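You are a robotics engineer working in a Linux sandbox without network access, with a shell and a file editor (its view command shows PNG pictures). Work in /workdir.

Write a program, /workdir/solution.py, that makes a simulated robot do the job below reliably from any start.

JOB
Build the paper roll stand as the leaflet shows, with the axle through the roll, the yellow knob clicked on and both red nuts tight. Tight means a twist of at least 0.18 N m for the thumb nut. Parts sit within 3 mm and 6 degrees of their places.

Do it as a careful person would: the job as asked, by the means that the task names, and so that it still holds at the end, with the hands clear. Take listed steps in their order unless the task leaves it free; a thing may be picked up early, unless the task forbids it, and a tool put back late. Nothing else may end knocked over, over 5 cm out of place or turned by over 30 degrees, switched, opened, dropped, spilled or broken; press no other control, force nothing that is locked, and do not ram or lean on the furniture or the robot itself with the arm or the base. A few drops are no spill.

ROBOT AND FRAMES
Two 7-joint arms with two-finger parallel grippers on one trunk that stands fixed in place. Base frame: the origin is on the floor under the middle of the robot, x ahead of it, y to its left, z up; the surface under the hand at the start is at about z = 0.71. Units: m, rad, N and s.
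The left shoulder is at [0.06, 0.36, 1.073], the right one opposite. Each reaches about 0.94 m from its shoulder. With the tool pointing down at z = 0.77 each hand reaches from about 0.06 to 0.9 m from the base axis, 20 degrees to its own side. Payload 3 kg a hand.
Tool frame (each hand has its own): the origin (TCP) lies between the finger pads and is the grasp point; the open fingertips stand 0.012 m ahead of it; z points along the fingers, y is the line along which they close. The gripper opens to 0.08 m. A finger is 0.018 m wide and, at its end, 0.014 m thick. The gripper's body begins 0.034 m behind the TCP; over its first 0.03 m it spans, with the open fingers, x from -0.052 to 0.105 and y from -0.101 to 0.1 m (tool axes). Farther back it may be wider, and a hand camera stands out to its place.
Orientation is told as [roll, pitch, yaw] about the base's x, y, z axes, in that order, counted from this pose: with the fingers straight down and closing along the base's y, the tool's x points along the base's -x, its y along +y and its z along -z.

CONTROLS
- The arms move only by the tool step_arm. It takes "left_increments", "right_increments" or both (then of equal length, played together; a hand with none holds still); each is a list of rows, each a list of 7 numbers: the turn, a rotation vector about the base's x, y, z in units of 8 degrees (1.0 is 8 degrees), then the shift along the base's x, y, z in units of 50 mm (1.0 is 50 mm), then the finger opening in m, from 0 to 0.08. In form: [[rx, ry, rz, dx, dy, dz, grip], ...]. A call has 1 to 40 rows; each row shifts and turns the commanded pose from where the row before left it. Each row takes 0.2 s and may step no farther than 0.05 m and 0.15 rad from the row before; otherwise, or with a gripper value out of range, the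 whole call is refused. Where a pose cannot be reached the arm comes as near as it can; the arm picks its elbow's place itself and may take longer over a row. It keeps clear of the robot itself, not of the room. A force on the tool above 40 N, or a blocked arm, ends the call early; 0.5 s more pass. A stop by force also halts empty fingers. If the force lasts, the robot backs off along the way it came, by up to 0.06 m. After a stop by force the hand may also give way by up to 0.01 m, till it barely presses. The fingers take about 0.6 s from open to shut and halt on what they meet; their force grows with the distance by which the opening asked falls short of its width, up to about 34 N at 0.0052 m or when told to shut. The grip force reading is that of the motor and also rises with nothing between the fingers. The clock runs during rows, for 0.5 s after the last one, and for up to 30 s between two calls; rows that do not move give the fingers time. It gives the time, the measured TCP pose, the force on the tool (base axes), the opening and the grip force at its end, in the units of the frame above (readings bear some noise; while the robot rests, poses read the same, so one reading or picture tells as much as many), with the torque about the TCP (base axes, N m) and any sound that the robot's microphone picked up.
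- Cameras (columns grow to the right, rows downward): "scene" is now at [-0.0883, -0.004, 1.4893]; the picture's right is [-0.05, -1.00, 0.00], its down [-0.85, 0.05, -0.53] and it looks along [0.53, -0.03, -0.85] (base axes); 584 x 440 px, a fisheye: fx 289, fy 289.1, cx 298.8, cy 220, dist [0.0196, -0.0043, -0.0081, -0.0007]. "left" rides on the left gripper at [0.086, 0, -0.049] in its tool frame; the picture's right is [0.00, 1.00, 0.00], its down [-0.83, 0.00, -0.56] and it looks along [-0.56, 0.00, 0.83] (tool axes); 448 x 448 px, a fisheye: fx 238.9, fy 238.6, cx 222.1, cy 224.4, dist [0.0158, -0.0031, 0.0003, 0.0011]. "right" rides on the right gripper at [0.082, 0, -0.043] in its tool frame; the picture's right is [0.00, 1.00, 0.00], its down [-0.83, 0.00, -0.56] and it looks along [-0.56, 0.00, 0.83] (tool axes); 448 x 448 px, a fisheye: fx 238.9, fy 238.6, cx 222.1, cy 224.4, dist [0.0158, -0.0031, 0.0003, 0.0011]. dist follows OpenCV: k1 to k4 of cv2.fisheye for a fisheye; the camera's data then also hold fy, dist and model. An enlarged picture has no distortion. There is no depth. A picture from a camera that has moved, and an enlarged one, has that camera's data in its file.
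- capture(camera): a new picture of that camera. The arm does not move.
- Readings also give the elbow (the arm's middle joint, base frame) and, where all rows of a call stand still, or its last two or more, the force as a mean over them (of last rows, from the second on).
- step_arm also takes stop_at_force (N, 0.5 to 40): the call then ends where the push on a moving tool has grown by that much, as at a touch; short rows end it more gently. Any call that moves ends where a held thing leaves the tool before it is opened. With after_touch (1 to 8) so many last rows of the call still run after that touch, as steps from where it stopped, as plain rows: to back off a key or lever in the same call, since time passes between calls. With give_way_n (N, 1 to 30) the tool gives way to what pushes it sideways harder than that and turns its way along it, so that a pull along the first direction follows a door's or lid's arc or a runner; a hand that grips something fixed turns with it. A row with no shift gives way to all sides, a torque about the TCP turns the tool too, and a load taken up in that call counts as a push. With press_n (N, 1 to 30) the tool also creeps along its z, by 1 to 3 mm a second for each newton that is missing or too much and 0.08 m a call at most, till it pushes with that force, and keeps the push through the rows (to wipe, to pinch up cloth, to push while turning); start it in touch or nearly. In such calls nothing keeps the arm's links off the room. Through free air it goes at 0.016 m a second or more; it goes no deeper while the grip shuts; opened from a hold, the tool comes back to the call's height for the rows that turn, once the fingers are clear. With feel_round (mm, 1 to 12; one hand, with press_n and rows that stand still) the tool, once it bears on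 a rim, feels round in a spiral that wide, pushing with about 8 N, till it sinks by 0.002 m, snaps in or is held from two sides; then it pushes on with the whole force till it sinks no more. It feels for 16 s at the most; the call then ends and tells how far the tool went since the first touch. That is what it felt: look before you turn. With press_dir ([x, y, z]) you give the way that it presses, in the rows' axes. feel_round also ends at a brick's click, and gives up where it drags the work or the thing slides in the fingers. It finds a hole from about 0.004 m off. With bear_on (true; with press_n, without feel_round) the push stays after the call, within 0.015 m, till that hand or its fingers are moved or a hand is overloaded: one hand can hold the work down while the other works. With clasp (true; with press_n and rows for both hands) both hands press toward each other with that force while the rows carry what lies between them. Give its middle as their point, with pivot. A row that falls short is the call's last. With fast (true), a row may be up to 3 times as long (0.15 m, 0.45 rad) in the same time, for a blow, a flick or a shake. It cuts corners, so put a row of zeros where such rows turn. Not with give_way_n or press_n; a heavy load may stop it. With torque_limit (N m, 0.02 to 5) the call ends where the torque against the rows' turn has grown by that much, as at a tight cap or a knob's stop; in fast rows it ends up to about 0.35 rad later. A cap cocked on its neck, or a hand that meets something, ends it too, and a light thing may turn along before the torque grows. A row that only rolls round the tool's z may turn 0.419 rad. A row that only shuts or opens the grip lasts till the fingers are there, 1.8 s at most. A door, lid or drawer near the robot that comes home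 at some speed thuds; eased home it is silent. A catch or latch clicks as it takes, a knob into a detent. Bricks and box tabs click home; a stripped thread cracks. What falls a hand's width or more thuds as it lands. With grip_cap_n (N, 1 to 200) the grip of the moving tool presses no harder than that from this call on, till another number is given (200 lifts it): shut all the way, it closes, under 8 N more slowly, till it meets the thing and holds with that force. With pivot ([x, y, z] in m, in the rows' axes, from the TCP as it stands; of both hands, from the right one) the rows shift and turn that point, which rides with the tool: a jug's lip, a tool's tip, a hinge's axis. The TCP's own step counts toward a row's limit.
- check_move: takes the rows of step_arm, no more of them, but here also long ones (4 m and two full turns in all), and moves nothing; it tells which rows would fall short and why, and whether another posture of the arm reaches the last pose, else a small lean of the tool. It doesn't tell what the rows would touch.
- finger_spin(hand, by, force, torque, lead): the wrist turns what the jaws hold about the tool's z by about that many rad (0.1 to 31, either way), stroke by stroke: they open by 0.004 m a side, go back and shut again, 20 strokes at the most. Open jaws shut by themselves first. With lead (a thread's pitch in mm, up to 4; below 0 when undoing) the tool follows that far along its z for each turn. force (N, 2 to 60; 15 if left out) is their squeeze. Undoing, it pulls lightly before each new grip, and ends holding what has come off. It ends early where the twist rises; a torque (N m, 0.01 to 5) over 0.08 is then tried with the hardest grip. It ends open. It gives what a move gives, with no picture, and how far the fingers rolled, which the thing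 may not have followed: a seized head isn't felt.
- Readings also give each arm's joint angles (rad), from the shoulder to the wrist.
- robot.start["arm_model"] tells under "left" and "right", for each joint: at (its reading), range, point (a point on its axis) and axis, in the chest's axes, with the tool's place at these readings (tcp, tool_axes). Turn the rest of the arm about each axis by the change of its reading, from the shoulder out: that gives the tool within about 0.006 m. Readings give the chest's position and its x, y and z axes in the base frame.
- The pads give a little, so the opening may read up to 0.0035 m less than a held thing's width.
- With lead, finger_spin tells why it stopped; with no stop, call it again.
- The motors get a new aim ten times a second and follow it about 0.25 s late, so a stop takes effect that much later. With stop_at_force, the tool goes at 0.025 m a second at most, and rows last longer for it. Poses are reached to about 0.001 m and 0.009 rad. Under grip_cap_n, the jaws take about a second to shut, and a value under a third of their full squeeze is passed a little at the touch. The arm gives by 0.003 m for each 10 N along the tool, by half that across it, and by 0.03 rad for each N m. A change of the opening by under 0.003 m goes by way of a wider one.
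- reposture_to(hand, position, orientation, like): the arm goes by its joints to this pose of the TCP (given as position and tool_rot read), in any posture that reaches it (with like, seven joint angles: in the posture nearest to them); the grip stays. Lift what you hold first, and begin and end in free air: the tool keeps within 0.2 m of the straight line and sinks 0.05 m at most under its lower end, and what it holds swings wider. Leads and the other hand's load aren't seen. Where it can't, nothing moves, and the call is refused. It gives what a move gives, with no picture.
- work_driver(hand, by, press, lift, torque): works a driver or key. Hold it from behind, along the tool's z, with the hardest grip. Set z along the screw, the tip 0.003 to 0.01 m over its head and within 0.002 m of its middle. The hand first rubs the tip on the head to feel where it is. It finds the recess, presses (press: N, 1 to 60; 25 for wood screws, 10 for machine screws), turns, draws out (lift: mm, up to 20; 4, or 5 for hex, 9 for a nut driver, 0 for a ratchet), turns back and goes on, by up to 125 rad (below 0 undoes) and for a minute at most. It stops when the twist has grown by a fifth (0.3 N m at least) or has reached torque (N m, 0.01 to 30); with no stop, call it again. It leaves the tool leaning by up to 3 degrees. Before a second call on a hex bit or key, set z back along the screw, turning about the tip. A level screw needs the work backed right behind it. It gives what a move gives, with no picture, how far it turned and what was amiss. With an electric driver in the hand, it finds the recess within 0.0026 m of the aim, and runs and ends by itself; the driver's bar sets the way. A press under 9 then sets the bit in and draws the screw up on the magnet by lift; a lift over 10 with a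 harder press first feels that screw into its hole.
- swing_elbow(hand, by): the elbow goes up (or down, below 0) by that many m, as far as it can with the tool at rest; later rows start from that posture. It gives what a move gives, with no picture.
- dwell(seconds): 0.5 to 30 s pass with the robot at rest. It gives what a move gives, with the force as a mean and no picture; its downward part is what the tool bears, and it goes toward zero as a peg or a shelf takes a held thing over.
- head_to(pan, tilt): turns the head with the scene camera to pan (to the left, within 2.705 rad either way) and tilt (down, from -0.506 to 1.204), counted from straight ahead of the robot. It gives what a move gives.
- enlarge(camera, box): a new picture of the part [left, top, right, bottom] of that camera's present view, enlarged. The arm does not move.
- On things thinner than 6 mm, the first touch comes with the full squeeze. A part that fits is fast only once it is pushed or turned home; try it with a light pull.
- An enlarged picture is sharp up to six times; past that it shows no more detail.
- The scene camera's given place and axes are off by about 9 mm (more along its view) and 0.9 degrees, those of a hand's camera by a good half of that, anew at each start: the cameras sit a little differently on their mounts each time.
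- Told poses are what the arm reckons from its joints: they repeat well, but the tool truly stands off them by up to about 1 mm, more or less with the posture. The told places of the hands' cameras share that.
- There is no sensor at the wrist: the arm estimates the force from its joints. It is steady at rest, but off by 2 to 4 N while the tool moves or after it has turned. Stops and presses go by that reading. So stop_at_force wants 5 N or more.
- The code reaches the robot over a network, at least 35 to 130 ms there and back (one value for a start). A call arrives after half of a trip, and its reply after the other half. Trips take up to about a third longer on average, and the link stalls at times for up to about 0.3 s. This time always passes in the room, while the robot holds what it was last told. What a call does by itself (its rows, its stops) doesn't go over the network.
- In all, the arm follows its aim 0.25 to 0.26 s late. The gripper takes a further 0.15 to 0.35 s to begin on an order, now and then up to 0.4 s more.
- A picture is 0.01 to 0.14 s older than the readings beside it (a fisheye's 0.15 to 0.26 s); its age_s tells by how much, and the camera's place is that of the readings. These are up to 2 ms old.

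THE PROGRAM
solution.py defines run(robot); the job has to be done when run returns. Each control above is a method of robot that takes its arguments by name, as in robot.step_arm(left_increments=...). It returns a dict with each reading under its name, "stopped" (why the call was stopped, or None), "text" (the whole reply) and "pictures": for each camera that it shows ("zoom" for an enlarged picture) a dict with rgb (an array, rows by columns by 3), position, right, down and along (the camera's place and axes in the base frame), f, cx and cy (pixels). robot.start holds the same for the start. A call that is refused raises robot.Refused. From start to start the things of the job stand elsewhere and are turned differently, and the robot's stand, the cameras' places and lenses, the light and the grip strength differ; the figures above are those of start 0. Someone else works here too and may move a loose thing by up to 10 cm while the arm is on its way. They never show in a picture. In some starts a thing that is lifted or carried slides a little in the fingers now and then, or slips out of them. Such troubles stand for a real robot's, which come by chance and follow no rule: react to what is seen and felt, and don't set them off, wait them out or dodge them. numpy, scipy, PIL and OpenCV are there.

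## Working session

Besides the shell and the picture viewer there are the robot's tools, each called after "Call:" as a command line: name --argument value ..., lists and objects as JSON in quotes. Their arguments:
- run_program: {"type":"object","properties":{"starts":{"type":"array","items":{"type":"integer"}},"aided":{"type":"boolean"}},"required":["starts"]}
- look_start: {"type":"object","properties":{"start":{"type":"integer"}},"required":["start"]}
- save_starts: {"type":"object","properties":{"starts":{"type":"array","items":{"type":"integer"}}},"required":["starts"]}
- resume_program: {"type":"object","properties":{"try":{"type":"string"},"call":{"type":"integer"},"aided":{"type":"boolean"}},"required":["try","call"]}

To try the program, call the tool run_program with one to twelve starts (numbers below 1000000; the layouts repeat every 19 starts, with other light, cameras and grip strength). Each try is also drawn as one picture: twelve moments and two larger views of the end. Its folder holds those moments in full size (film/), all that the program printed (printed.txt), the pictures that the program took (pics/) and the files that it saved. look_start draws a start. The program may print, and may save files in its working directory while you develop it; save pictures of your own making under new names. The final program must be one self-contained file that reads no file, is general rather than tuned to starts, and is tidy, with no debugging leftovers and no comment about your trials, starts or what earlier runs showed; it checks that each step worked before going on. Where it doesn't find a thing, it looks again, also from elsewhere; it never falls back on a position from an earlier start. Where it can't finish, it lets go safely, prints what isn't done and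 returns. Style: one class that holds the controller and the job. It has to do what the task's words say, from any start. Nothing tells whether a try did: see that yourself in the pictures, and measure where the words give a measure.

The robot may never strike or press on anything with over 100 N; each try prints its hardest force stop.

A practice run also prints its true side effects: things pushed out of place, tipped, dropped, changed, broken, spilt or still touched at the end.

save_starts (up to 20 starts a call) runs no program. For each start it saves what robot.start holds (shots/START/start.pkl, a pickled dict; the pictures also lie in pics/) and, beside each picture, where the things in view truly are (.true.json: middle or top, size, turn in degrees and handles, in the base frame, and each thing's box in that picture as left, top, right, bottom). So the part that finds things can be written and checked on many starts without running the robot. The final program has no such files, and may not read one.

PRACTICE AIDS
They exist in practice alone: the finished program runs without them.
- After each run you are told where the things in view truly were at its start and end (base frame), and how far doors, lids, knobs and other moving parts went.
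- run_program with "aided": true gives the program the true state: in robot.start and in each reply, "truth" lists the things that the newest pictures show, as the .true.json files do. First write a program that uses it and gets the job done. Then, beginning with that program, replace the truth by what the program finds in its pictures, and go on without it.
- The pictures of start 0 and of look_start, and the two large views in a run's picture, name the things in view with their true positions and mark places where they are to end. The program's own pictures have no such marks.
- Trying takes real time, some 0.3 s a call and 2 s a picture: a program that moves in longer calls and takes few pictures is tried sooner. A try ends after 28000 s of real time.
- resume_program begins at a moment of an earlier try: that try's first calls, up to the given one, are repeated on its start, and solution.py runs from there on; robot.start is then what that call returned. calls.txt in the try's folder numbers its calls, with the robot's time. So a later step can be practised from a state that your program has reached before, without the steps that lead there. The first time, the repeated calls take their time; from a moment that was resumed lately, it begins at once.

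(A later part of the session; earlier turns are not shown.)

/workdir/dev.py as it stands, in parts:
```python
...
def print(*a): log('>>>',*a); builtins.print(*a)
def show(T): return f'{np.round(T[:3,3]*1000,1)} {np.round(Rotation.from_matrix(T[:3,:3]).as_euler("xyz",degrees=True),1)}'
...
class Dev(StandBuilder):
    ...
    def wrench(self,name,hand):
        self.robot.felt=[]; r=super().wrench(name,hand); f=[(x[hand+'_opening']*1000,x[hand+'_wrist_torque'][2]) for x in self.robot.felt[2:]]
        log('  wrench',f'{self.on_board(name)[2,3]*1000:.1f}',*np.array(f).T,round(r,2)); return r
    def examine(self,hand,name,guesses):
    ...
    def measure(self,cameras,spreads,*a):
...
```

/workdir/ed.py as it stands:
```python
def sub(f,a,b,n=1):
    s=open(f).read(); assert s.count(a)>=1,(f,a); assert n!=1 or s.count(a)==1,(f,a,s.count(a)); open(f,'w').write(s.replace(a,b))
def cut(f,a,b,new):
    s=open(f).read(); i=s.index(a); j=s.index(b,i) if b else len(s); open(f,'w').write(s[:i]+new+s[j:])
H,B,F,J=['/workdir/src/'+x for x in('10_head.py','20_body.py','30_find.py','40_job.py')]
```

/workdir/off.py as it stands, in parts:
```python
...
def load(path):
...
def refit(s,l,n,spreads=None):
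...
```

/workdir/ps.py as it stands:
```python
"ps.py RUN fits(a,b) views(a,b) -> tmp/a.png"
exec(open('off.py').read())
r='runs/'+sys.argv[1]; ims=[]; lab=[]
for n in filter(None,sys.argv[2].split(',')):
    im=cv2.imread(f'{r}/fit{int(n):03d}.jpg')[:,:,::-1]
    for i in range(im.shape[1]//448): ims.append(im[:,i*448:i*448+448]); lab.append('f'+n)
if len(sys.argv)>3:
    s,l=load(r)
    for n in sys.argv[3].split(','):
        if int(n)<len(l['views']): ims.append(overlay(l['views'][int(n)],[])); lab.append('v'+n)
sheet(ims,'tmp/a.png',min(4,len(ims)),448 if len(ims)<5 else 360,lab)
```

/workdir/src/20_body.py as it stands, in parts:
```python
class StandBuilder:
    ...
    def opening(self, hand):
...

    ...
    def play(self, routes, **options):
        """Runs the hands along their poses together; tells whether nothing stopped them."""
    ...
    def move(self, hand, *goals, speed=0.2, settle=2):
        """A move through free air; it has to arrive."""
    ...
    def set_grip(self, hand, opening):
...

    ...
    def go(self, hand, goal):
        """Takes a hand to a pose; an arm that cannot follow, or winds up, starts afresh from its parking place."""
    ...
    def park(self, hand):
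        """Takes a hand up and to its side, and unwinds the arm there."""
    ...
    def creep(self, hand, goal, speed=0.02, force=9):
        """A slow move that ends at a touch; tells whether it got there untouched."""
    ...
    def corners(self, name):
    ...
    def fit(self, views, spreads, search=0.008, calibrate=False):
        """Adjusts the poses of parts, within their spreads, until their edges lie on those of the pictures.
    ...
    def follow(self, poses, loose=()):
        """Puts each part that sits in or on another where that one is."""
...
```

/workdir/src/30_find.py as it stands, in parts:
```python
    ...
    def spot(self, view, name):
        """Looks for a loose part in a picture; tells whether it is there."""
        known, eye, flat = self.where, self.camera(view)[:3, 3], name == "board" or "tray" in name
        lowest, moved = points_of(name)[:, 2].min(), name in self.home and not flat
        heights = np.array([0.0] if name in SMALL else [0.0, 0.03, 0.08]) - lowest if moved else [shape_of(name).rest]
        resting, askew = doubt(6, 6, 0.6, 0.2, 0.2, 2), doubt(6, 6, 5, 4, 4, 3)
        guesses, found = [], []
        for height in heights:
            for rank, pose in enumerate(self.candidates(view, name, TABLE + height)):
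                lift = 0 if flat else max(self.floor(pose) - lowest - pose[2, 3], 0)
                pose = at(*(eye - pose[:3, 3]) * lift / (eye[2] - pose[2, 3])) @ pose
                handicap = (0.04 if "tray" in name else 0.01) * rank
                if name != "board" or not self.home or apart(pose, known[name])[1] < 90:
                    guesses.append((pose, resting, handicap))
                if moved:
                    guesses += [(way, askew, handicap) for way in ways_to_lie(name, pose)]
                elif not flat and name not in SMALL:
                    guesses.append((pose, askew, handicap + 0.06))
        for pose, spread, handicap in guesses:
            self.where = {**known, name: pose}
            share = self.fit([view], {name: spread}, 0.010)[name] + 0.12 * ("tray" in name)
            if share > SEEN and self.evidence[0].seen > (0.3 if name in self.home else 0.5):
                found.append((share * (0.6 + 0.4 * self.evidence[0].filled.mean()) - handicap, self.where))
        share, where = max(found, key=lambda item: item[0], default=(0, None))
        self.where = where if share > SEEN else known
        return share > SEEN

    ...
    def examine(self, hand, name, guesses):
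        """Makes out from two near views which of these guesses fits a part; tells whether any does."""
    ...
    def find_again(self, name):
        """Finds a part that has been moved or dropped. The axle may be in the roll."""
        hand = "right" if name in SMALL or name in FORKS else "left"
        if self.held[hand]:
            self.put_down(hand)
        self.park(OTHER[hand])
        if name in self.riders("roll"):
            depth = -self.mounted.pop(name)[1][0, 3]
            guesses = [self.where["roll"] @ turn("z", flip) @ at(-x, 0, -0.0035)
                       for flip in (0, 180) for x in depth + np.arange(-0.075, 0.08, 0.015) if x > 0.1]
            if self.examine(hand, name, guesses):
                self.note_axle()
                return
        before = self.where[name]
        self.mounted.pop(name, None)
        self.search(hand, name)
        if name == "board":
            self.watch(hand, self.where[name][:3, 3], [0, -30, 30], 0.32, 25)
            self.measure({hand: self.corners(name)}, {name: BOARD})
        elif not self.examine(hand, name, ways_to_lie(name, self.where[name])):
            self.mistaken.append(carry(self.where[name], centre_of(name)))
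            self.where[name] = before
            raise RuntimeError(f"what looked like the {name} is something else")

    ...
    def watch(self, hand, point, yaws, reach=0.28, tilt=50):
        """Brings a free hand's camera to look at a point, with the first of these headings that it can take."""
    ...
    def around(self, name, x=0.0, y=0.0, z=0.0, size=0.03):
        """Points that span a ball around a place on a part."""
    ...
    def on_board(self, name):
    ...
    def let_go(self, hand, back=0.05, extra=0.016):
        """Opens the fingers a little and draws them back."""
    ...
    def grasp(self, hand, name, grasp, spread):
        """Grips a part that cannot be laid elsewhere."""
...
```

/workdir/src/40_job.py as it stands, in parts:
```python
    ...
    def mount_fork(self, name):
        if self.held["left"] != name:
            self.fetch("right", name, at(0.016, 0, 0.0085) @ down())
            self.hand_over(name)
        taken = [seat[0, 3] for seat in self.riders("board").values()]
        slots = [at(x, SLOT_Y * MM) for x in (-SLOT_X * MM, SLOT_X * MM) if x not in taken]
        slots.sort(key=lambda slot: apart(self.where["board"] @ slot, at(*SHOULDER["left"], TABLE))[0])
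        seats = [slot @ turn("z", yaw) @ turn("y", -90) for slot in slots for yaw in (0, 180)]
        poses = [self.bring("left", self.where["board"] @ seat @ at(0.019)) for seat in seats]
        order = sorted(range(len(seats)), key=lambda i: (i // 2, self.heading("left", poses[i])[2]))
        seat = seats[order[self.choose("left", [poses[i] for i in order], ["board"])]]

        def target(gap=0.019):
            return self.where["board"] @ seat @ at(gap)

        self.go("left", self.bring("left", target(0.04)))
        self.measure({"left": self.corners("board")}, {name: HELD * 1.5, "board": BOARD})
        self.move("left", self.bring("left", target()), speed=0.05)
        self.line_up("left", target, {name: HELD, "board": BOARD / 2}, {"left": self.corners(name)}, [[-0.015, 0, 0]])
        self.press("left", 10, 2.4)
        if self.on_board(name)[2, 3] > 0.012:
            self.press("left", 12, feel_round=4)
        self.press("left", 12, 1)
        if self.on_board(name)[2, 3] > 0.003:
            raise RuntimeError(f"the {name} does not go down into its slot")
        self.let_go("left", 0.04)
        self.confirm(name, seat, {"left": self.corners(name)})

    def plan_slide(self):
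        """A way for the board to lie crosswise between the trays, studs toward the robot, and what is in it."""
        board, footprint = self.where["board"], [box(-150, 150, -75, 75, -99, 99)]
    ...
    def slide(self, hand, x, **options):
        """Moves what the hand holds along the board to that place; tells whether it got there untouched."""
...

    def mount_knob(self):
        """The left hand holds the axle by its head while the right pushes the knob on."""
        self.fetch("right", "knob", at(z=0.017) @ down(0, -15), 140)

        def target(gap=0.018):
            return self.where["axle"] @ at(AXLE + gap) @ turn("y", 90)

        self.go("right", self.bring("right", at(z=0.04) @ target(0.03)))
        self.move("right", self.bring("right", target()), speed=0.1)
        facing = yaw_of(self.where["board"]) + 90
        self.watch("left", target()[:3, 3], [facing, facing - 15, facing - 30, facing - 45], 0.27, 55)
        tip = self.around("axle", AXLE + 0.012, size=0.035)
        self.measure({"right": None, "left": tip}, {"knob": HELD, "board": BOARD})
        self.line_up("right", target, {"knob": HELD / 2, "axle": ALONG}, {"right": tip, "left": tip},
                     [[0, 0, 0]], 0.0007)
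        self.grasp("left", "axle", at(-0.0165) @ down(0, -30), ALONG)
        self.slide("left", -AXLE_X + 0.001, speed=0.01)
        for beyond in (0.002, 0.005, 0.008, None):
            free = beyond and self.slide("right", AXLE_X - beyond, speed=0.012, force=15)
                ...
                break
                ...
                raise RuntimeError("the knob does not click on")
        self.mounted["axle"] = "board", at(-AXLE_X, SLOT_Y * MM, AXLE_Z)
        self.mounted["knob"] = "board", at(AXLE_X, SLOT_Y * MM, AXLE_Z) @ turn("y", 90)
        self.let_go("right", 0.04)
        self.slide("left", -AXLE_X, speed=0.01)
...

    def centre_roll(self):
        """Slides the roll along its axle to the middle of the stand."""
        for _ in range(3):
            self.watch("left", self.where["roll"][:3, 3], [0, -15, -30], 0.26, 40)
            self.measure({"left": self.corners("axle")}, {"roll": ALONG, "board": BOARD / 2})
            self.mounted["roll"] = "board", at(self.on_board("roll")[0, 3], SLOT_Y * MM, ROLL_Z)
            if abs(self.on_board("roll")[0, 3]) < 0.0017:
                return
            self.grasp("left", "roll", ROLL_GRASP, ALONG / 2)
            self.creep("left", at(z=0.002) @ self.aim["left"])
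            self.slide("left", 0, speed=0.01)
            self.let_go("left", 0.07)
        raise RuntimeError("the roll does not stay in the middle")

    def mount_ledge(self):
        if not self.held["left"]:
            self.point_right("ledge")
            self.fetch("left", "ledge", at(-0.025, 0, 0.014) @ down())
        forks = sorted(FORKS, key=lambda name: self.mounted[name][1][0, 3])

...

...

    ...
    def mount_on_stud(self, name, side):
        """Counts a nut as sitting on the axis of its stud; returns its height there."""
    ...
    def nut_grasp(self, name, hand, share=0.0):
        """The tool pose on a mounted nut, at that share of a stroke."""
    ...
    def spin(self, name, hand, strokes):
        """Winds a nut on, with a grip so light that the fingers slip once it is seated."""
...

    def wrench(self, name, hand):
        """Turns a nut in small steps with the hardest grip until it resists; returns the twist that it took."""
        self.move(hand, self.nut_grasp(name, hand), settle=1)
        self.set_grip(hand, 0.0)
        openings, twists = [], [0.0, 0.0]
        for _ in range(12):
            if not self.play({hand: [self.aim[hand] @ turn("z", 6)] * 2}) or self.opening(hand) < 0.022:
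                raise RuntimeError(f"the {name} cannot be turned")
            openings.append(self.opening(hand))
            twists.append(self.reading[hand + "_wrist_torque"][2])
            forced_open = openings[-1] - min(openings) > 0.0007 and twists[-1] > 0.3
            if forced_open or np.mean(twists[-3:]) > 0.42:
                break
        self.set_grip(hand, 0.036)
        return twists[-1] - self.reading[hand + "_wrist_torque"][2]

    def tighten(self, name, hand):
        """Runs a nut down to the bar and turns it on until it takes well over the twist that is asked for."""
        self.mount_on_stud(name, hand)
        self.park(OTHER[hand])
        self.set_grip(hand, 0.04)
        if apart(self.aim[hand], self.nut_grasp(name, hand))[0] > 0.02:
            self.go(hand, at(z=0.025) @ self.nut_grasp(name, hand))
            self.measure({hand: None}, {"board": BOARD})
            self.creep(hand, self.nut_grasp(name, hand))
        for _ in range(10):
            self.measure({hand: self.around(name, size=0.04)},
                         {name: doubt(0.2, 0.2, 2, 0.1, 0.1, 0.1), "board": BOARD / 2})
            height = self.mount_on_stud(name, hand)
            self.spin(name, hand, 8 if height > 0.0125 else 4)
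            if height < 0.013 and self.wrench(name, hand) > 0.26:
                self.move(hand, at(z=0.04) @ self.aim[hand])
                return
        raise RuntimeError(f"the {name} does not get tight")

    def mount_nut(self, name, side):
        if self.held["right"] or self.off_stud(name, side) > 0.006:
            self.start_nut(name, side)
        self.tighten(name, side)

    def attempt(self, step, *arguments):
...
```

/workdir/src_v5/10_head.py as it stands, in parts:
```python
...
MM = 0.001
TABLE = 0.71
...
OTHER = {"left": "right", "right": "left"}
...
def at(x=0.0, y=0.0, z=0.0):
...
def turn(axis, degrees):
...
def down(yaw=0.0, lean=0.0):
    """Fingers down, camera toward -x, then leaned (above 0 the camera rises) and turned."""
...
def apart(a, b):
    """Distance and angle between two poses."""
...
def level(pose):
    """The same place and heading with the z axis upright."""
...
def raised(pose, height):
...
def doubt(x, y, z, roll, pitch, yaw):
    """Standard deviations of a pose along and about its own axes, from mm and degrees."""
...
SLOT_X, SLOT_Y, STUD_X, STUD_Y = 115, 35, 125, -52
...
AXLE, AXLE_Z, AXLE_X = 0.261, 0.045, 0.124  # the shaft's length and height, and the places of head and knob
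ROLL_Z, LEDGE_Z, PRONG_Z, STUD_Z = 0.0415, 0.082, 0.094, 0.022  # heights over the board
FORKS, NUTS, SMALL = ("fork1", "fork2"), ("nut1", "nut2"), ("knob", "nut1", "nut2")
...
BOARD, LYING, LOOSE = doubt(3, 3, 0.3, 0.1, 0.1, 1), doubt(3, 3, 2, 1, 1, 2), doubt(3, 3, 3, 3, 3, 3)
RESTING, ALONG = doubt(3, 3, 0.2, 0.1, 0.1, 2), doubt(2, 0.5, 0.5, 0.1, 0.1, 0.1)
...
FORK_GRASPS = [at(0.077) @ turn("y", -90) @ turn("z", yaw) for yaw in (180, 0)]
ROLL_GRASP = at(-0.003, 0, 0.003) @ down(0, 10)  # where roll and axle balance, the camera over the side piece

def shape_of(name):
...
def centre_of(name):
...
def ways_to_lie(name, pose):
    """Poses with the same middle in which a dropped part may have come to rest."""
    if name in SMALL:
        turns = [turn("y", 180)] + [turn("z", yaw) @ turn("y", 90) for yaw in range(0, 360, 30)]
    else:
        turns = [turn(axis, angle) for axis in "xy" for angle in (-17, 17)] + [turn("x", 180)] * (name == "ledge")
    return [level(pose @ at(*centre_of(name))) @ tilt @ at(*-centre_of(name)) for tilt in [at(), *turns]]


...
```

```bash
cd /workdir && for r in runs/036_start2[0247] runs/036_start3* runs/028_start1[157] runs/026_start{1,2,4,7,10}; do grep -H "wrench" $r/log.txt | grep -v "!!" | sed 's/runs\///;s/\/log.txt: *wrench//;s/_start/ /;s/  */ /g'; done | awk '{print}' | python3 -c "
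import sys,re
import numpy as np
for l in sys.stdin:
    m=re.findall(r'\[([^\]]*)\]',l)
    if len(m)<2: continue
    o=np.array(m[0].split(),float); t=np.array(m[1].split(),float); rise=(o[:-1]-np.minimum.accumulate(o[:-1]))
    print(l.split('[')[0],'n',len(o)-1,'o %.1f..%.1f'%(o[:-1].min(),o[:-1].max()),'rise %.1f'%rise.max(),'first %.2f max %.2f open %.2f'%(t[0],t[:-1].max(),t[-1]),'->',l.split(']')[-1].strip())
"
```

```text
036 20 11.7  n 12 o 27.0..27.0 rise 0.0 first -0.19 max 0.23 open 0.10 -> 0.01
036 20 9.8  n 8 o 25.3..27.0 rise 0.1 first 0.20 max 0.53 open 0.13 -> 0.37
036 20 12.3  n 12 o 27.4..27.4 rise 0.0 first -0.07 max 0.01 open -0.22 -> 0.08
036 20 10.9  n 12 o 25.4..27.2 rise 1.8 first 0.07 max 0.38 open -0.07 -> 0.01
036 20 11.0  n 11 o 25.4..27.4 rise 2.0 first -0.06 max 0.48 open -0.11 -> 0.47
036 22 12.3  n 12 o 25.4..25.4 rise 0.0 first -0.10 max 0.04 open -0.16 -> 0.09
036 22 11.6  n 12 o 25.4..27.0 rise 1.6 first 0.03 max 0.51 open -0.29 -> 0.38
036 22 11.8  n 3 o 25.4..25.4 rise 0.0 first 0.55 max 0.57 open 0.00 -> 0.55
036 24 12.1  n 12 o 26.5..26.5 rise 0.0 first 0.00 max 0.00 open -0.31 -> -0.07
036 24 11.4  n 12 o 25.4..27.3 rise 1.9 first 0.15 max 0.25 open -0.31 -> 0.06
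036 24 11.4  n 12 o 25.4..27.3 rise 1.9 first 0.23 max 0.23 open -0.27 -> 0.07
036 24 11.3  n 2 o 25.7..26.5 rise 0.8 first 0.32 max 0.39 open -0.05 -> 0.44
036 24 12.5  n 9 o 25.4..26.9 rise 1.1 first 0.09 max 0.32 open -0.05 -> 0.37
036 27 11.7  n 12 o 27.2..27.2 rise 0.0 first 0.06 max 0.27 open 0.32 -> -0.05
036 27 11.1  n 4 o 25.5..25.5 rise 0.0 first 0.11 max 0.63 open 0.15 -> 0.34
036 27 11.2  n 12 o 27.0..27.0 rise 0.0 first -0.03 max 0.12 open 0.04 -> -0.02
036 27 10.8  n 6 o 25.4..26.4 rise 0.0 first 0.04 max 0.55 open 0.04 -> 0.45
036 31 11.7  n 12 o 27.3..27.3 rise 0.0 first -0.02 max 0.15 open 0.07 -> 0.08
036 31 11.3  n 5 o 25.5..25.5 rise 0.0 first 0.29 max 0.73 open -0.02 -> 0.75
036 31 12.5  n 12 o 25.2..27.0 rise 1.2 first 0.12 max 0.44 open -0.18 -> 0.46
036 32 11.7  n 12 o 26.1..26.1 rise 0.0 first 0.11 max 0.29 open 0.11 -> 0.04
036 32 10.8  n 7 o 25.2..27.0 rise 0.0 first 0.56 max 0.76 open 0.25 -> 0.51
036 32 11.7  n 12 o 25.5..25.5 rise 0.0 first 0.01 max 0.02 open -0.48 -> 0.07
036 32 10.7  n 12 o 25.5..27.3 rise 0.3 first 0.39 max 0.39 open -0.40 -> 0.57
036 35 12.0  n 12 o 25.6..25.6 rise 0.0 first 0.04 max 0.27 open 0.22 -> 0.03
036 35 11.0  n 4 o 26.6..27.2 rise 0.6 first 0.38 max 0.43 open 0.15 -> 0.28
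036 35 12.1  n 12 o 25.3..25.3 rise 0.0 first -0.05 max 0.17 open 0.18 -> -0.01
036 35 11.2  n 5 o 25.6..25.6 rise 0.0 first 0.12 max 0.71 open 0.10 -> 0.61
028 11 11.8  n 12 o 26.1..26.3 rise 0.0 first 0.05 max 0.09 open -0.39 -> -0.07
028 11 10.1  n 13 o 25.4..27.0 rise 1.6 first 0.09 max 0.49 open -0.31 -> 0.37
028 11 11.8  n 12 o 25.5..26.3 rise 0.0 first 0.07 max 0.08 open -0.14 -> 0.07
028 11 11.3  n 9 o 25.4..26.9 rise 0.1 first -0.04 max 0.58 open -0.17 -> 0.75
028 15 11.7  n 12 o 27.2..27.2 rise 0.0 first -0.16 max -0.03 open -0.02 -> -0.13
028 15 11.0  n 13 o 25.2..27.2 rise 1.7 first -0.28 max 0.56 open -0.18 -> 0.22
028 15 10.8  n 5 o 25.5..26.9 rise 1.4 first -0.16 max 0.35 open -0.02 -> 0.33
028 15 12.0  n 12 o 27.2..27.2 rise 0.0 first 0.24 max 0.26 open 0.12 -> -0.02
028 15 11.5  n 7 o 25.5..27.2 rise 0.0 first 0.19 max 0.76 open 0.10 -> 0.66
028 17 11.4  n 12 o 27.4..27.4 rise 0.0 first -0.07 max 0.21 open 0.24 -> -0.08
028 17 10.6  n 8 o 25.5..27.4 rise 1.9 first 0.01 max 0.41 open 0.14 -> 0.19
028 17 10.4  n 7 o 25.5..27.4 rise 1.4 first 0.27 max 0.34 open 0.18 -> 0.15
028 17 10.3  n 9 o 25.8..27.4 rise 1.6 first 0.08 max 0.33 open 0.24 -> 0.09
028 17 10.1  n 8 o 25.8..27.4 rise 1.4 first -0.12 max 0.39 open 0.21 -> 0.18
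028 17 9.9  n 9 o 25.5..27.4 rise 1.9 first 0.29 max 0.37 open 0.17 -> 0.2
028 17 10.0  n 8 o 25.5..27.4 rise 1.4 first 0.17 max 0.32 open 0.01 -> 0.31
028 17 12.7  n 12 o 26.3..26.9 rise 0.0 first 0.01 max 0.10 open 0.02 -> -0.01
028 17 11.6  n 12 o 26.3..26.6 rise 0.0 first -0.07 max 0.19 open -0.01 -> -0.01
028 17 10.6  n 12 o 25.5..27.4 rise 1.9 first 0.21 max 0.26 open 0.10 -> -0.04
028 17 10.6  n 10 o 25.5..27.4 rise 1.9 first -0.10 max 0.33 open 0.06 -> 0.27
026 1 12.1  n 12 o 25.4..25.4 rise 0.0 first -0.04 max 0.14 open 0.14 -> 0.0
026 1 11.5  n 7 o 25.7..27.3 rise 0.0 first 0.22 max 0.66 open 0.07 -> 0.59
026 1 12.6  n 12 o 25.7..27.3 rise 1.6 first 0.08 max 0.57 open -0.02 -> 0.27
026 2 12.1  n 12 o 26.0..26.2 rise 0.0 first -0.09 max 0.05 open -0.06 -> 0.11
026 2 10.6  n 11 o 25.3..26.9 rise 0.0 first -0.09 max 0.53 open 0.04 -> 0.45
026 2 12.4  n 12 o 27.1..27.1 rise 0.0 first -0.08 max 0.05 open 0.01 -> 0.02
026 2 10.9  n 7 o 25.3..26.7 rise 0.0 first -0.02 max 0.60 open 0.02 -> 0.58
026 4 12.4  n 12 o 27.4..27.4 rise 0.0 first 0.08 max 0.08 open -0.15 -> 0.04
026 4 10.9  n 10 o 25.6..27.4 rise 1.0 first 0.17 max 0.33 open -0.01 -> 0.34
026 4 11.8  n 12 o 25.6..27.4 rise 1.8 first 0.23 max 0.58 open 0.15 -> -0.05
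026 4 11.5  n 8 o 25.8..27.4 rise 0.8 first 0.24 max 0.62 open -0.01 -> 0.32
026 7 11.8  n 13 o 26.0..26.3 rise 0.0 first -0.24 max -0.13 open -0.18 -> 0.02
026 7 10.7  n 8 o 25.5..26.5 rise 1.0 first -0.23 max 0.54 open -0.16 -> 0.5
026 7 11.7  n 10 o 25.2..27.0 rise 0.3 first 0.32 max 0.55 open 0.18 -> 0.37
026 10 12.4  n 13 o 27.0..27.0 rise 0.0 first 0.06 max 0.06 open 0.00 -> -0.02
026 10 11.8  n 12 o 25.5..27.3 rise 0.6 first 0.06 max 0.46 open -0.11 -> 0.47
026 10 12.6  n 6 o 25.5..27.0 rise 0.0 first 0.08 max 0.74 open 0.06 -> 0.68
```

```bash
cd /workdir && python3 ps.py 036_start31 96,97 8,77 && cp tmp/a.png tmp/b.png && python3 ps.py 036_start22 76,77,104
```

```text
(no output)
```

View /workdir/tmp/b.png

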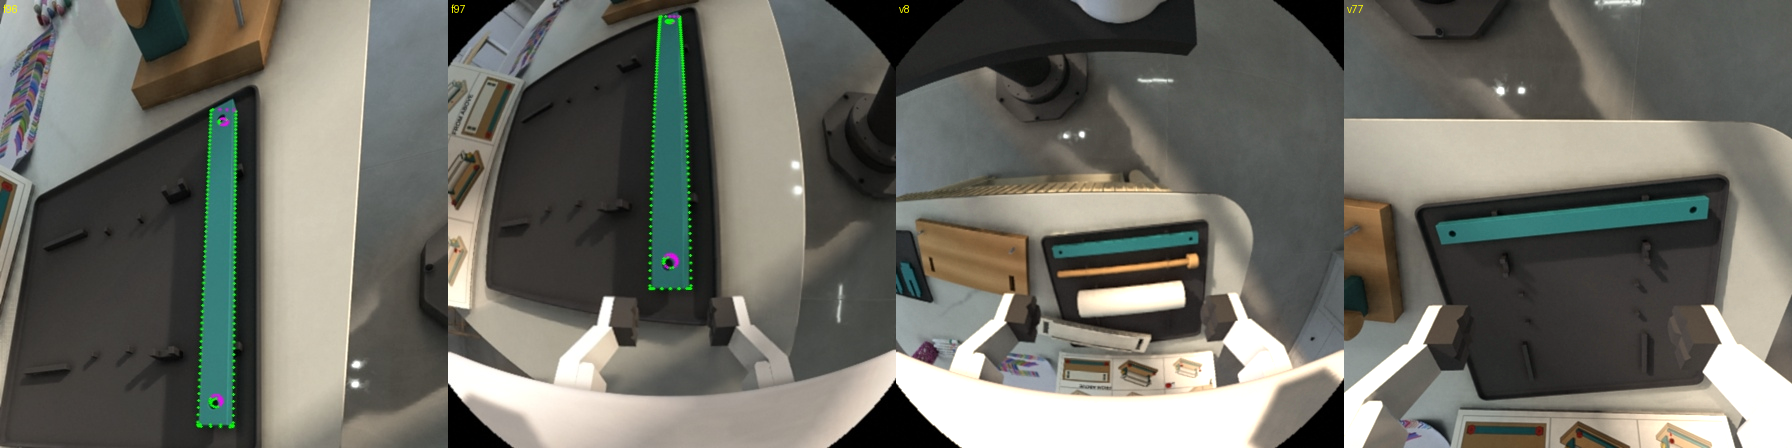

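View /workdir/tmp/a.png

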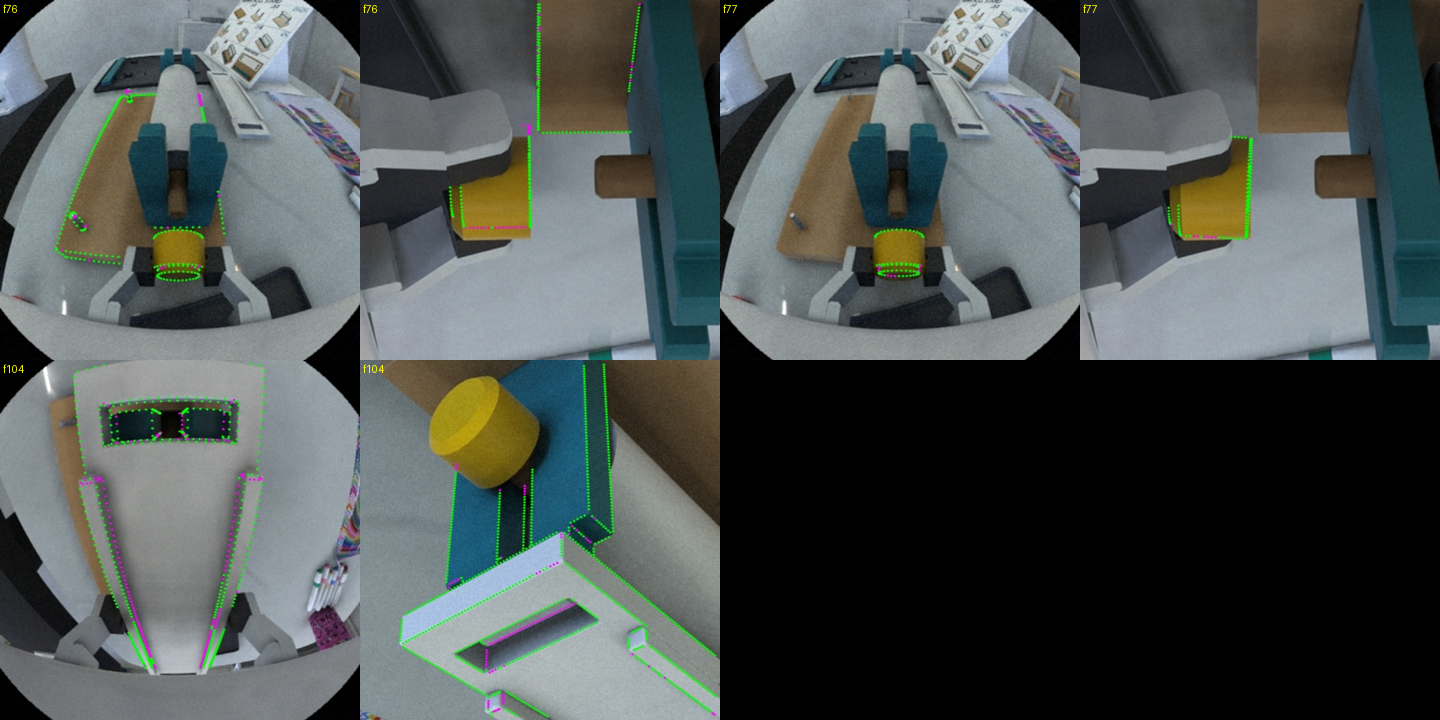

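```bash
cd /workdir && awk '/the knob is not where/{f=1} /begin centre_roll/{f=0} f' runs/036_start22/log.txt | cut -c1-190 | head -30; awk '/ledge does not go/{f=1} /begin mount_bar/{f=0} f' runs/036_start22/log.txt | cut -c1-230 | head; grep "^ fit 1 \|^ fit 2 " runs/036_start22/log.txt; grep -h "meas.*knob.*board" runs/036_*/log.txt | cut -c1-150; python3 ps.py 036_start24 59,61,62
```

```text
>>> Trouble: the knob is not where it was.
== T1 call 272 t=474
recover {'left': None, 'right': 'knob'} {'knob'}
 #273 t=477 dwell {'seconds': 2} 
 #283 t=500 step_arm {'stop_at_force': 6} r [ 489.8 -229.8  731.7] F[-0.2  1.3  3. ] T[ 0.03  0.16 -0.01] o26.7 stopped in row 14 (right hand): the force on the tool changed by as much as wa
 #289 t=515 reposture_to {'hand': 'right'} r [ 357.2 -562.9 1059.6] F[ 0.  -0.9  2.7] T[ 0.03 -0.05 -0.04] o79.7[-0.59 -0.4  -0.    2.48 -0.    1.32  0.  ] 
 spot knob view 60 [ 485.5 -231.9  732.4] [ -0.5 -11.2   0. ] 0.82*1.0 0.77*1.0 0.77*1.0 0.77*1.0 0.76*1.0 0.76*1.0 0.75*1.0 0.75*1.0
 examine knob views 61 True [ 488.5 -229.9  715.8] [-0.2  0.1  0. ] 0.86 0.85 0.50 0.46 0.55 0.60 0.44 0.45 0.44 0.46 0.56 0.59 0.43 0.47
 fit 79 #300 v[61, 62] knob 0.86 [ 0.  0. -0.] [-0.  0. -0.] [0.86, 0.85]
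recovered {'left': None, 'right': None}
 meas 80-80 #309 knob 0.87 [ 0.1 -0.1  1. ] [-0. -0.  0.]
 meas 81-81 #311 knob 0.87 [-0.1 -0.3  0.2] [ 0. -0.  0.]
 #313 t=554 step_arm {'stop_at_force': 9} r [ 488.2 -230.5  737. ] F[-0.9 -0.2  0.6] T[ 0.17 -0.03 -0.27] o38.9 
 meas 82-84 #325 knob 0.79/0.78/0.78 [-0.3  0.7  0.2] [ 0.6  0.2 -0. ] | board 0.81/0.81 [ 1.6 -0.1  0.4] [ 0.1  0.3 -0.2]
 meas 85-87 #327 knob 0.78/0.77/0.58 [-0.7  0.   0.5] [-0.2  0.4 -0. ] | axle 0.72/0.70 [-1.8  0.4  0.7] [-0.  -0.1  0.2]
 meas 88-90 #330 knob 0.79/0.72/0.80 [-0.1 -0.  -0.1] [ 0.   0.1 -0. ] | axle 0.71/0.68/0.69 [-0.  -0.   0.1] [-0. -0.  0.]
  lined [0.29 0.62 0.5 ]
 meas 91-91 #335 axle 0.81 [-2.1 -0.  -0.7] [0.  0.1 0. ]
 meas 92-92 #337 axle 0.86 [-0.3 -0.2  0.3] [-0. -0.  0.]
 #339 t=596 step_arm {'stop_at_force': 9} l [466.2 218.5 775.9] F[-1.8  1.1 -0.8] T[-0.09 -0.17  0.17] o39.7 
 #341 t=599 step_arm {'stop_at_force': 9} l [466.1 214.6 776.8] F[-0.2  2.2  3.6] T[-0.13 -0.03 -0.05] o26.7 
 #342 t=603 step_arm {'stop_at_force': 15} r [429.6 -69.4 774.7] F[ 0.2 -9.   2.9] T[ 0.05 -0.2   0.18] o27.0 heard: snap
 #346 t=608 step_arm {'stop_at_force': 9} l [465.7 214.2 776.1] F[0.4 0.4 0.1] T[-0.03 -0.02  0.06] o26.7 
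 #352 t=623 reposture_to {'hand': 'right'} r [ 357.2 -563.2 1060.3] F[ 2.2  3.3 -0.6] T[-0.18  0.06  0.04] o42.9[-0.6  -0.4  -0.    2.48 -0.    1.33  0.  ] 
== 6 call 352 t=623
>>> Trouble: the ledge does not go down over the prongs.
== T2 call 388 t=677
recover {'left': 'ledge', 'right': None} set()
 #389 t=680 dwell {'seconds': 2} 
 #390 t=680 step_arm {'stop_at_force': 15} l [453.2 102.3 844.4] F[-0.1 -0.3 -2.2] T[-0.02  0.   -0.05] o57.5 
recovered {'left': 'ledge', 'right': None}
 meas 107-109 #402 ledge 0.72/0.72/0.72 [ 0.2  0.1 -0.3] [-0.5  0.1  0. ] | board 0.85/0.85 [-0.1  0.3  0. ] [-0. -0.  0.]
 meas 110-112 #405 ledge 0.73/0.73/0.73 [-0.4 -0.1  0.3] [ 0.5 -0.  -0.1] | fork1 0.81/0.81 [0.2 1.1 0.1] [-0.8  0.2  0.6] | fork2 0.73/0.73 [-0.1 -0.7  0.3] [ 0.1 -0.4 -0.2]
 meas 113-115 #408 ledge 0.72/0.73/0.72 [ 0.3  0.2 -0.2] [0.  0.  0.1] | fork1 0.80/0.79 [ 0.   0.2 -0. ] [-0.   0.   0.1] | fork2 0.71/0.67/0.68 [-0.  -0.2  0. ] [ 0.  -0.1 -0.1]
  lined [-0.35 -0.17 -0.32  0.99 -0.34 -0.36]
 fit 1 #46 v[2, 3, 4, 5, 6, 7] board 0.88 [ 3.2  2.9 -0. ] [-0.  -0.  -0.8] [0.89, 0.88, 0.88, 0.89, 0.84, 0.88]
 fit 2 #46 v[2, 3, 4, 5, 6, 7] board 0.82 [-3.3 -2.8 -0. ] [ 0.   0.  -0.8] [0.83, 0.81, 0.81, 0.83, 0.78, 0.83]
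 meas 79-81 #246 knob 0.79/0.83/0.79 [-0.6  0.7 -0.3] [ 0.   0.1 -0. ] | board 0.83/0.83 [-1.2  0.7  0.5] [ 0.1 -0.1  0.2]
 meas 76-78 #251 knob 0.81/0.82/0.81 [-0.3  0.2 -0.5] [0.4 0.4 0. ] | board 0.80/0.80 [-2.5 -0.6 -0.3] [0.1 0.  0.1]
 meas 76-78 #272 knob 0.53/0.78/0.53 [0. 0. 0.] [-0.  0. -0.] | board 0.78/0.78 [ 0.  -0.  -0.3] [-0.  -0.1  0. ]
 meas 82-84 #325 knob 0.79/0.78/0.78 [-0.3  0.7  0.2] [ 0.6  0.2 -0. ] | board 0.81/0.81 [ 1.6 -0.1  0.4] [ 0.1  0.3 -0.2]
 meas 99-101 #319 knob 0.77/0.45/0.81 [-1.2  0.5 -0. ] [ 0.1 -0.1  0. ] | board 0.78/0.78 [1.1 0.4 0.1] [ 0.   0.5 -0.3]
 meas 70-72 #246 knob 0.80/0.81/0.80 [-1.8  0.7 -0.4] [0.1 0.2 0. ] | board 0.85/0.85 [-1.4  1.7  0.9] [ 0.1  0.3 -0.1]
 meas 76-78 #269 knob 0.81/0.80/0.81 [-1.1  0.8 -1.1] [0.5 0.2 0. ] | board 0.85/0.86 [-0.9 -0.   1.6] [-0.1  0.4  0.4]
 meas 70-72 #270 knob 0.80/0.80/0.81 [-0.3  0.9  0.8] [ 0.3  0.5 -0. ] | board 0.83/0.83 [ 0.2  0.5 -0.3] [ 0.1  0.3 -0. ]
 meas 76-78 #272 knob 0.83/0.83/0.83 [-0.4 -0.3  0. ] [0.4 0.3 0. ] | board 0.84/0.84 [ 0.1 -2.5 -0.4] [0.  0.  0.2]
 meas 85-87 #301 knob 0.80/0.79/0.76 [ 0.3  0.1 -0.7] [ 0.3 -0.3 -0. ] | board 0.85/0.85 [-0.2 -1.2  0. ] [0.  0.3 0.1]
```

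View /workdir/tmp/a.png

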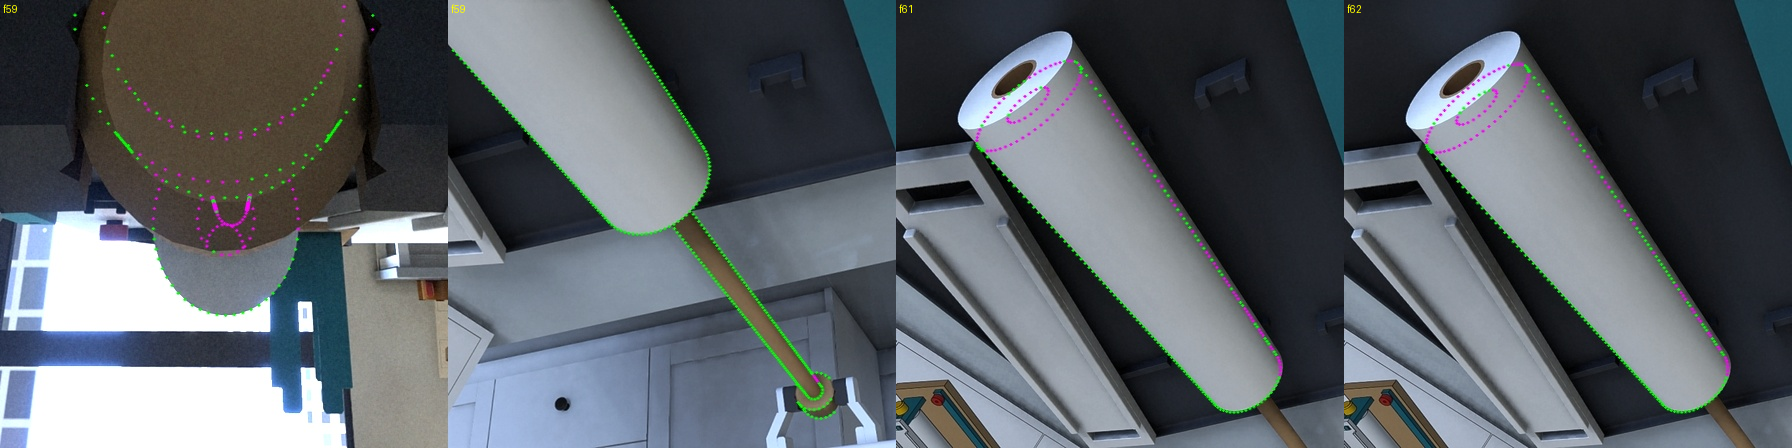

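```bash
cd /workdir && python3 - <<'E'
from ed import *
cut(J,'    def wrench(self, name, hand):','    def mount_nut(self, name, side):','''    def wrench(self, name, hand):
        """Turns a nut in small steps with the hardest grip until it resists.

        Returns the twist that it took then, and whether its corners pried the fingers apart."""
        self.move(hand, self.nut_grasp(name, hand), settle=1)
        self.set_grip(hand, 0.0)
        openings, twists = [], [0.0, 0.0]
        for _ in range(12):
            if not self.play({hand: [self.aim[hand] @ turn("z", 6)] * 2}) or self.opening(hand) < 0.022:
                raise RuntimeError(f"the {name} cannot be turned")
            openings.append(self.opening(hand))
            twists.append(self.reading[hand + "_wrist_torque"][2])
            pried = openings[-1] - min(openings) > 0.0007
            if resists := pried or np.mean(twists[-3:]) > 0.42:
                break
        self.set_grip(hand, 0.036)
        return resists * (twists[-1] - self.reading[hand + "_wrist_torque"][2]), pried

    def tighten(self, name, hand):
        """Runs a nut down to the bar and turns it on until it takes well over the twist that is asked for.

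        The twist reads badly in some postures; a nut that twice pries open the hardest grip takes enough."""
        self.mount_on_stud(name, hand)
        self.park(OTHER[hand])
        self.set_grip(hand, 0.04)
        if apart(self.aim[hand], self.nut_grasp(name, hand))[0] > 0.02:
            self.go(hand, at(z=0.025) @ self.nut_grasp(name, hand))
            self.measure({hand: None}, {"board": BOARD})
            self.creep(hand, self.nut_grasp(name, hand))
        pryings = 0
        for _ in range(10):
            self.measure({hand: self.around(name, size=0.04)},
                         {name: doubt(0.2, 0.2, 2, 0.1, 0.1, 0.1), "board": BOARD / 2})
            height = self.mount_on_stud(name, hand)
            if not pryings:
                self.spin(name, hand, 8 if height > 0.0125 else 4)
            if pryings or height < 0.013:
                twist, pried = self.wrench(name, hand)
                pryings += pried
                if twist > 0.3 or pryings == 2:
                    self.move(hand, at(z=0.04) @ self.aim[hand])
                    return
        raise RuntimeError(f"the {name} does not get tight")

''')
s=open('dev.py').read().replace("*np.array(f).T,round(r,2)); return r","*np.array(f).T,round(r[0],2),r[1]); return r"); open('dev.py','w').write(s)
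E
sed -n '/def wrench/,/def attempt/p' src/40_job.py | grep -c "def "
cat > o19.py <<'E'
exec(open('off.py').read())
T={20:(-2,-1.5),22:(2.5,1),24:(1.5,0),27:(0,.5),28:(0,1.5),31:(1.5,2),32:(0,-.5),35:(-1.5,-1)}
for n,t in T.items():
    s,l=load(f'runs/036_start{n}')
    ks=[i+1 for i,f in enumerate(l['fits']) if list(f['spreads'])==['roll','board'] and len(f['views'])==1 and not any(f['held'].values()) and 'knob' in f['mounted']]
    out=[]
    for k in ks:
        r=refit(s,l,k,{'roll':ALONG,'axle':ALONG,'knob':doubt(.5,.5,2,.1,.1,.1),'board':BOARD/2})
        out.append(f"{k}: axle {s.on_board('axle')[0,3]*1000+124:.1f} knob {s.on_board('knob')[0,3]*1000-124:.1f} roll {s.on_board('roll')[0,3]*1000:.1f} "+' '.join(f'{v:.2f}' for v in r.values()))
    print(n,t,' | '.join(out))
E
python3 o19.py
```

```text
4
20 (-2, -1.5) 90: axle -1.0 knob -1.8 roll -1.8 0.89 0.83 0.72 0.88 | 93: axle -0.7 knob -1.8 roll -1.4 0.88 0.83 0.68 0.87
22 (2.5, 1) 93: axle 3.2 knob 3.7 roll 1.4 0.87 0.83 0.84 0.87
24 (1.5, 0) 110: axle 2.0 knob 2.1 roll 0.3 0.88 0.67 0.87 0.86
27 (0, 0.5) 84: axle 1.2 knob 0.6 roll 0.6 0.84 0.74 0.84 0.87
28 (0, 1.5) 87: axle 1.0 knob -0.4 roll -0.0 0.88 0.79 0.87 0.89
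31 (1.5, 2) 81: axle 2.1 knob 2.4 roll 1.6 0.89 0.83 0.86 0.88
32 (0, -0.5) 87: axle 1.9 knob 0.0 roll 0.4 0.89 0.76 0.87 0.89
35 (-1.5, -1) 96: axle 1.3 knob -0.5 roll -0.1 0.89 0.85 0.71 0.88
```

```bash
cd /workdir && python3 - <<'E'
from ed import *
sub(F,'''                elif not flat and name not in SMALL:
                    guesses.append((pose, askew, handicap + 0.06))''','''                elif name == "ledge":  # it may rest on a tray's rim
                    guesses.append((pose, askew, handicap + 0.06))''')
sub(F,'''        elif not self.examine(hand, name, ways_to_lie(name, self.where[name])):
''','''        elif not self.examine(hand, name, ways_to_lie(name, self.where[name])):
''')
sub(H,'''    """Poses with the same middle in which a dropped part may have come to rest."""
''','''    """Poses with the same middle in which a dropped part may have come to rest, and the usual one at that place."""
''')
sub(H,'''    return [level(pose @ at(*centre_of(name))) @ tilt @ at(*-centre_of(name)) for tilt in [at(), *turns]]
''','''    ways = [level(pose @ at(*centre_of(name))) @ tilt @ at(*-centre_of(name)) for tilt in [at(), *turns]]
    return ways + [raised(ways[0], TABLE + shape_of(name).rest)]
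''')
cut(J,'    def centre_roll(self):','    def mount_ledge(self):','''    def centre_roll(self):
        """Slides the axle, and then the roll on it, to the middle of the stand."""
        spreads = {"roll": ALONG, "knob": doubt(0.5, 0.5, 2, 0.1, 0.1, 0.1), "board": BOARD / 2}
        for trial in range(5):
            self.watch("left", self.where["roll"][:3, 3], [0, -15, -30], 0.26, 40)
            self.measure({"left": self.corners("axle")}, spreads)
            off = {"axle": self.on_board("knob")[0, 3] - AXLE_X, "roll": self.on_board("roll")[0, 3]}
            self.mounted["roll"] = "board", at(off["roll"], SLOT_Y * MM, ROLL_Z)
            self.mount_axle(off["axle"])
            name = next((name for name in off if abs(off[name]) > 0.0014 + 0.0002 * trial), None)
            if not name:
                return
            self.grasp("left", name, ROLL_GRASP if name == "roll" else HEAD_GRASP, ALONG / 2)
            self.creep("left", at(z=0.002 * (name == "roll")) @ self.aim["left"])
            self.slide("left", self.on_board(name)[0, 3] - off[name], speed=0.01)
            self.let_go("left", 0.07)
        raise RuntimeError("the roll does not stay in the middle")

''')
sub(J,'''        self.grasp("left", "axle", at(-0.0165) @ down(0, -30), ALONG)''','''        self.grasp("left", "axle", HEAD_GRASP, ALONG)''')
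sub(J,'''        self.mounted["axle"] = "board", at(-AXLE_X, SLOT_Y * MM, AXLE_Z)
        self.mounted["knob"] = "board", at(AXLE_X, SLOT_Y * MM, AXLE_Z) @ turn("y", 90)
        self.let_go("right", 0.04)''','''        self.mount_axle()
        self.let_go("right", 0.04)''')
sub(J,'''    def mount_knob(self):''','''    def mount_axle(self, off=0.0):
        """Counts axle and knob as sitting in the stand, that far off its middle."""
        self.mounted["axle"] = "board", at(off - AXLE_X, SLOT_Y * MM, AXLE_Z)
        self.mounted["knob"] = "board", at(off + AXLE_X, SLOT_Y * MM, AXLE_Z) @ turn("y", 90)
        self.follow(self.where)

    def mount_knob(self):''')
sub(J,'''        self.let_go("left", 0.04)
        self.follow(self.where)
        self.park("right")

    def centre''','''        self.let_go("left", 0.04)
        self.park("right")

    def centre''')
sub(H,'''ROLL_GRASP = at(''','''HEAD_GRASP = at(-0.0165) @ down(0, -30)  # on the axle's head, clear of the side piece
ROLL_GRASP = at(''')
E
sed -i 's/def mount_axle/def seat_axle/; s/self.mount_axle(/self.seat_axle(/' src/40_job.py
cat > o20.py <<'E'
exec(open('off.py').read())
s,l=load('runs/036_start31'); f=l['fits'][102]
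s.correction=dict(f['corr']); s.reading=f['reading']; s.mounted=dict(f['mounted'])
for vs,p in (((77,78),(531.1,371.7,727.2,96.7)),((82,83),(531.2,371,727.9,97))):
    s.where=dict(f['where']); views=[l['views'][i] for i in vs]; out=[]
    for s.where['bar'] in ways_to_lie('bar',at(*np.array(p[:3])/1000)@turn('z',p[3])):
        s.fit(views,{'bar':doubt(8,8,8,7,7,7)},.016); a=s.fit(views,{'bar':LOOSE},.005)['bar']; print(round(a,2),show(s.where['bar']))
    print()
E
python3 o20.py
```

```text
0.73 [528.8 380.1 733.3] [-14.6  -0.2  96.4]
0.71 [529.  379.4 733.2] [-14.9  -0.8  96.6]
0.85 [533.2 374.  722.8] [-0.9 -0.6 96.5]
0.62 [530.7 365.  732.9] [-15.1  -3.1  97.4]
0.62 [526.9 375.5 739.5] [-15.3   3.6  94.9]
0.73 [528.8 380.1 733.3] [-14.6  -0.2  96.4]

0.7 [529.1 379.1 733.2] [-14.6  -1.1  96.7]
0.7 [529.3 377.2 733.1] [-14.6  -2.5  97.2]
0.7 [529.2 378.5 733.1] [-14.6  -1.6  96.9]
0.6 [530.5 365.7 733.4] [-15.   -2.3  97.1]
0.61 [526.8 375.7 739.9] [-15.3   3.9  94.8]
0.7 [529.2 378.5 733.2] [-14.6  -1.6  96.9]
```

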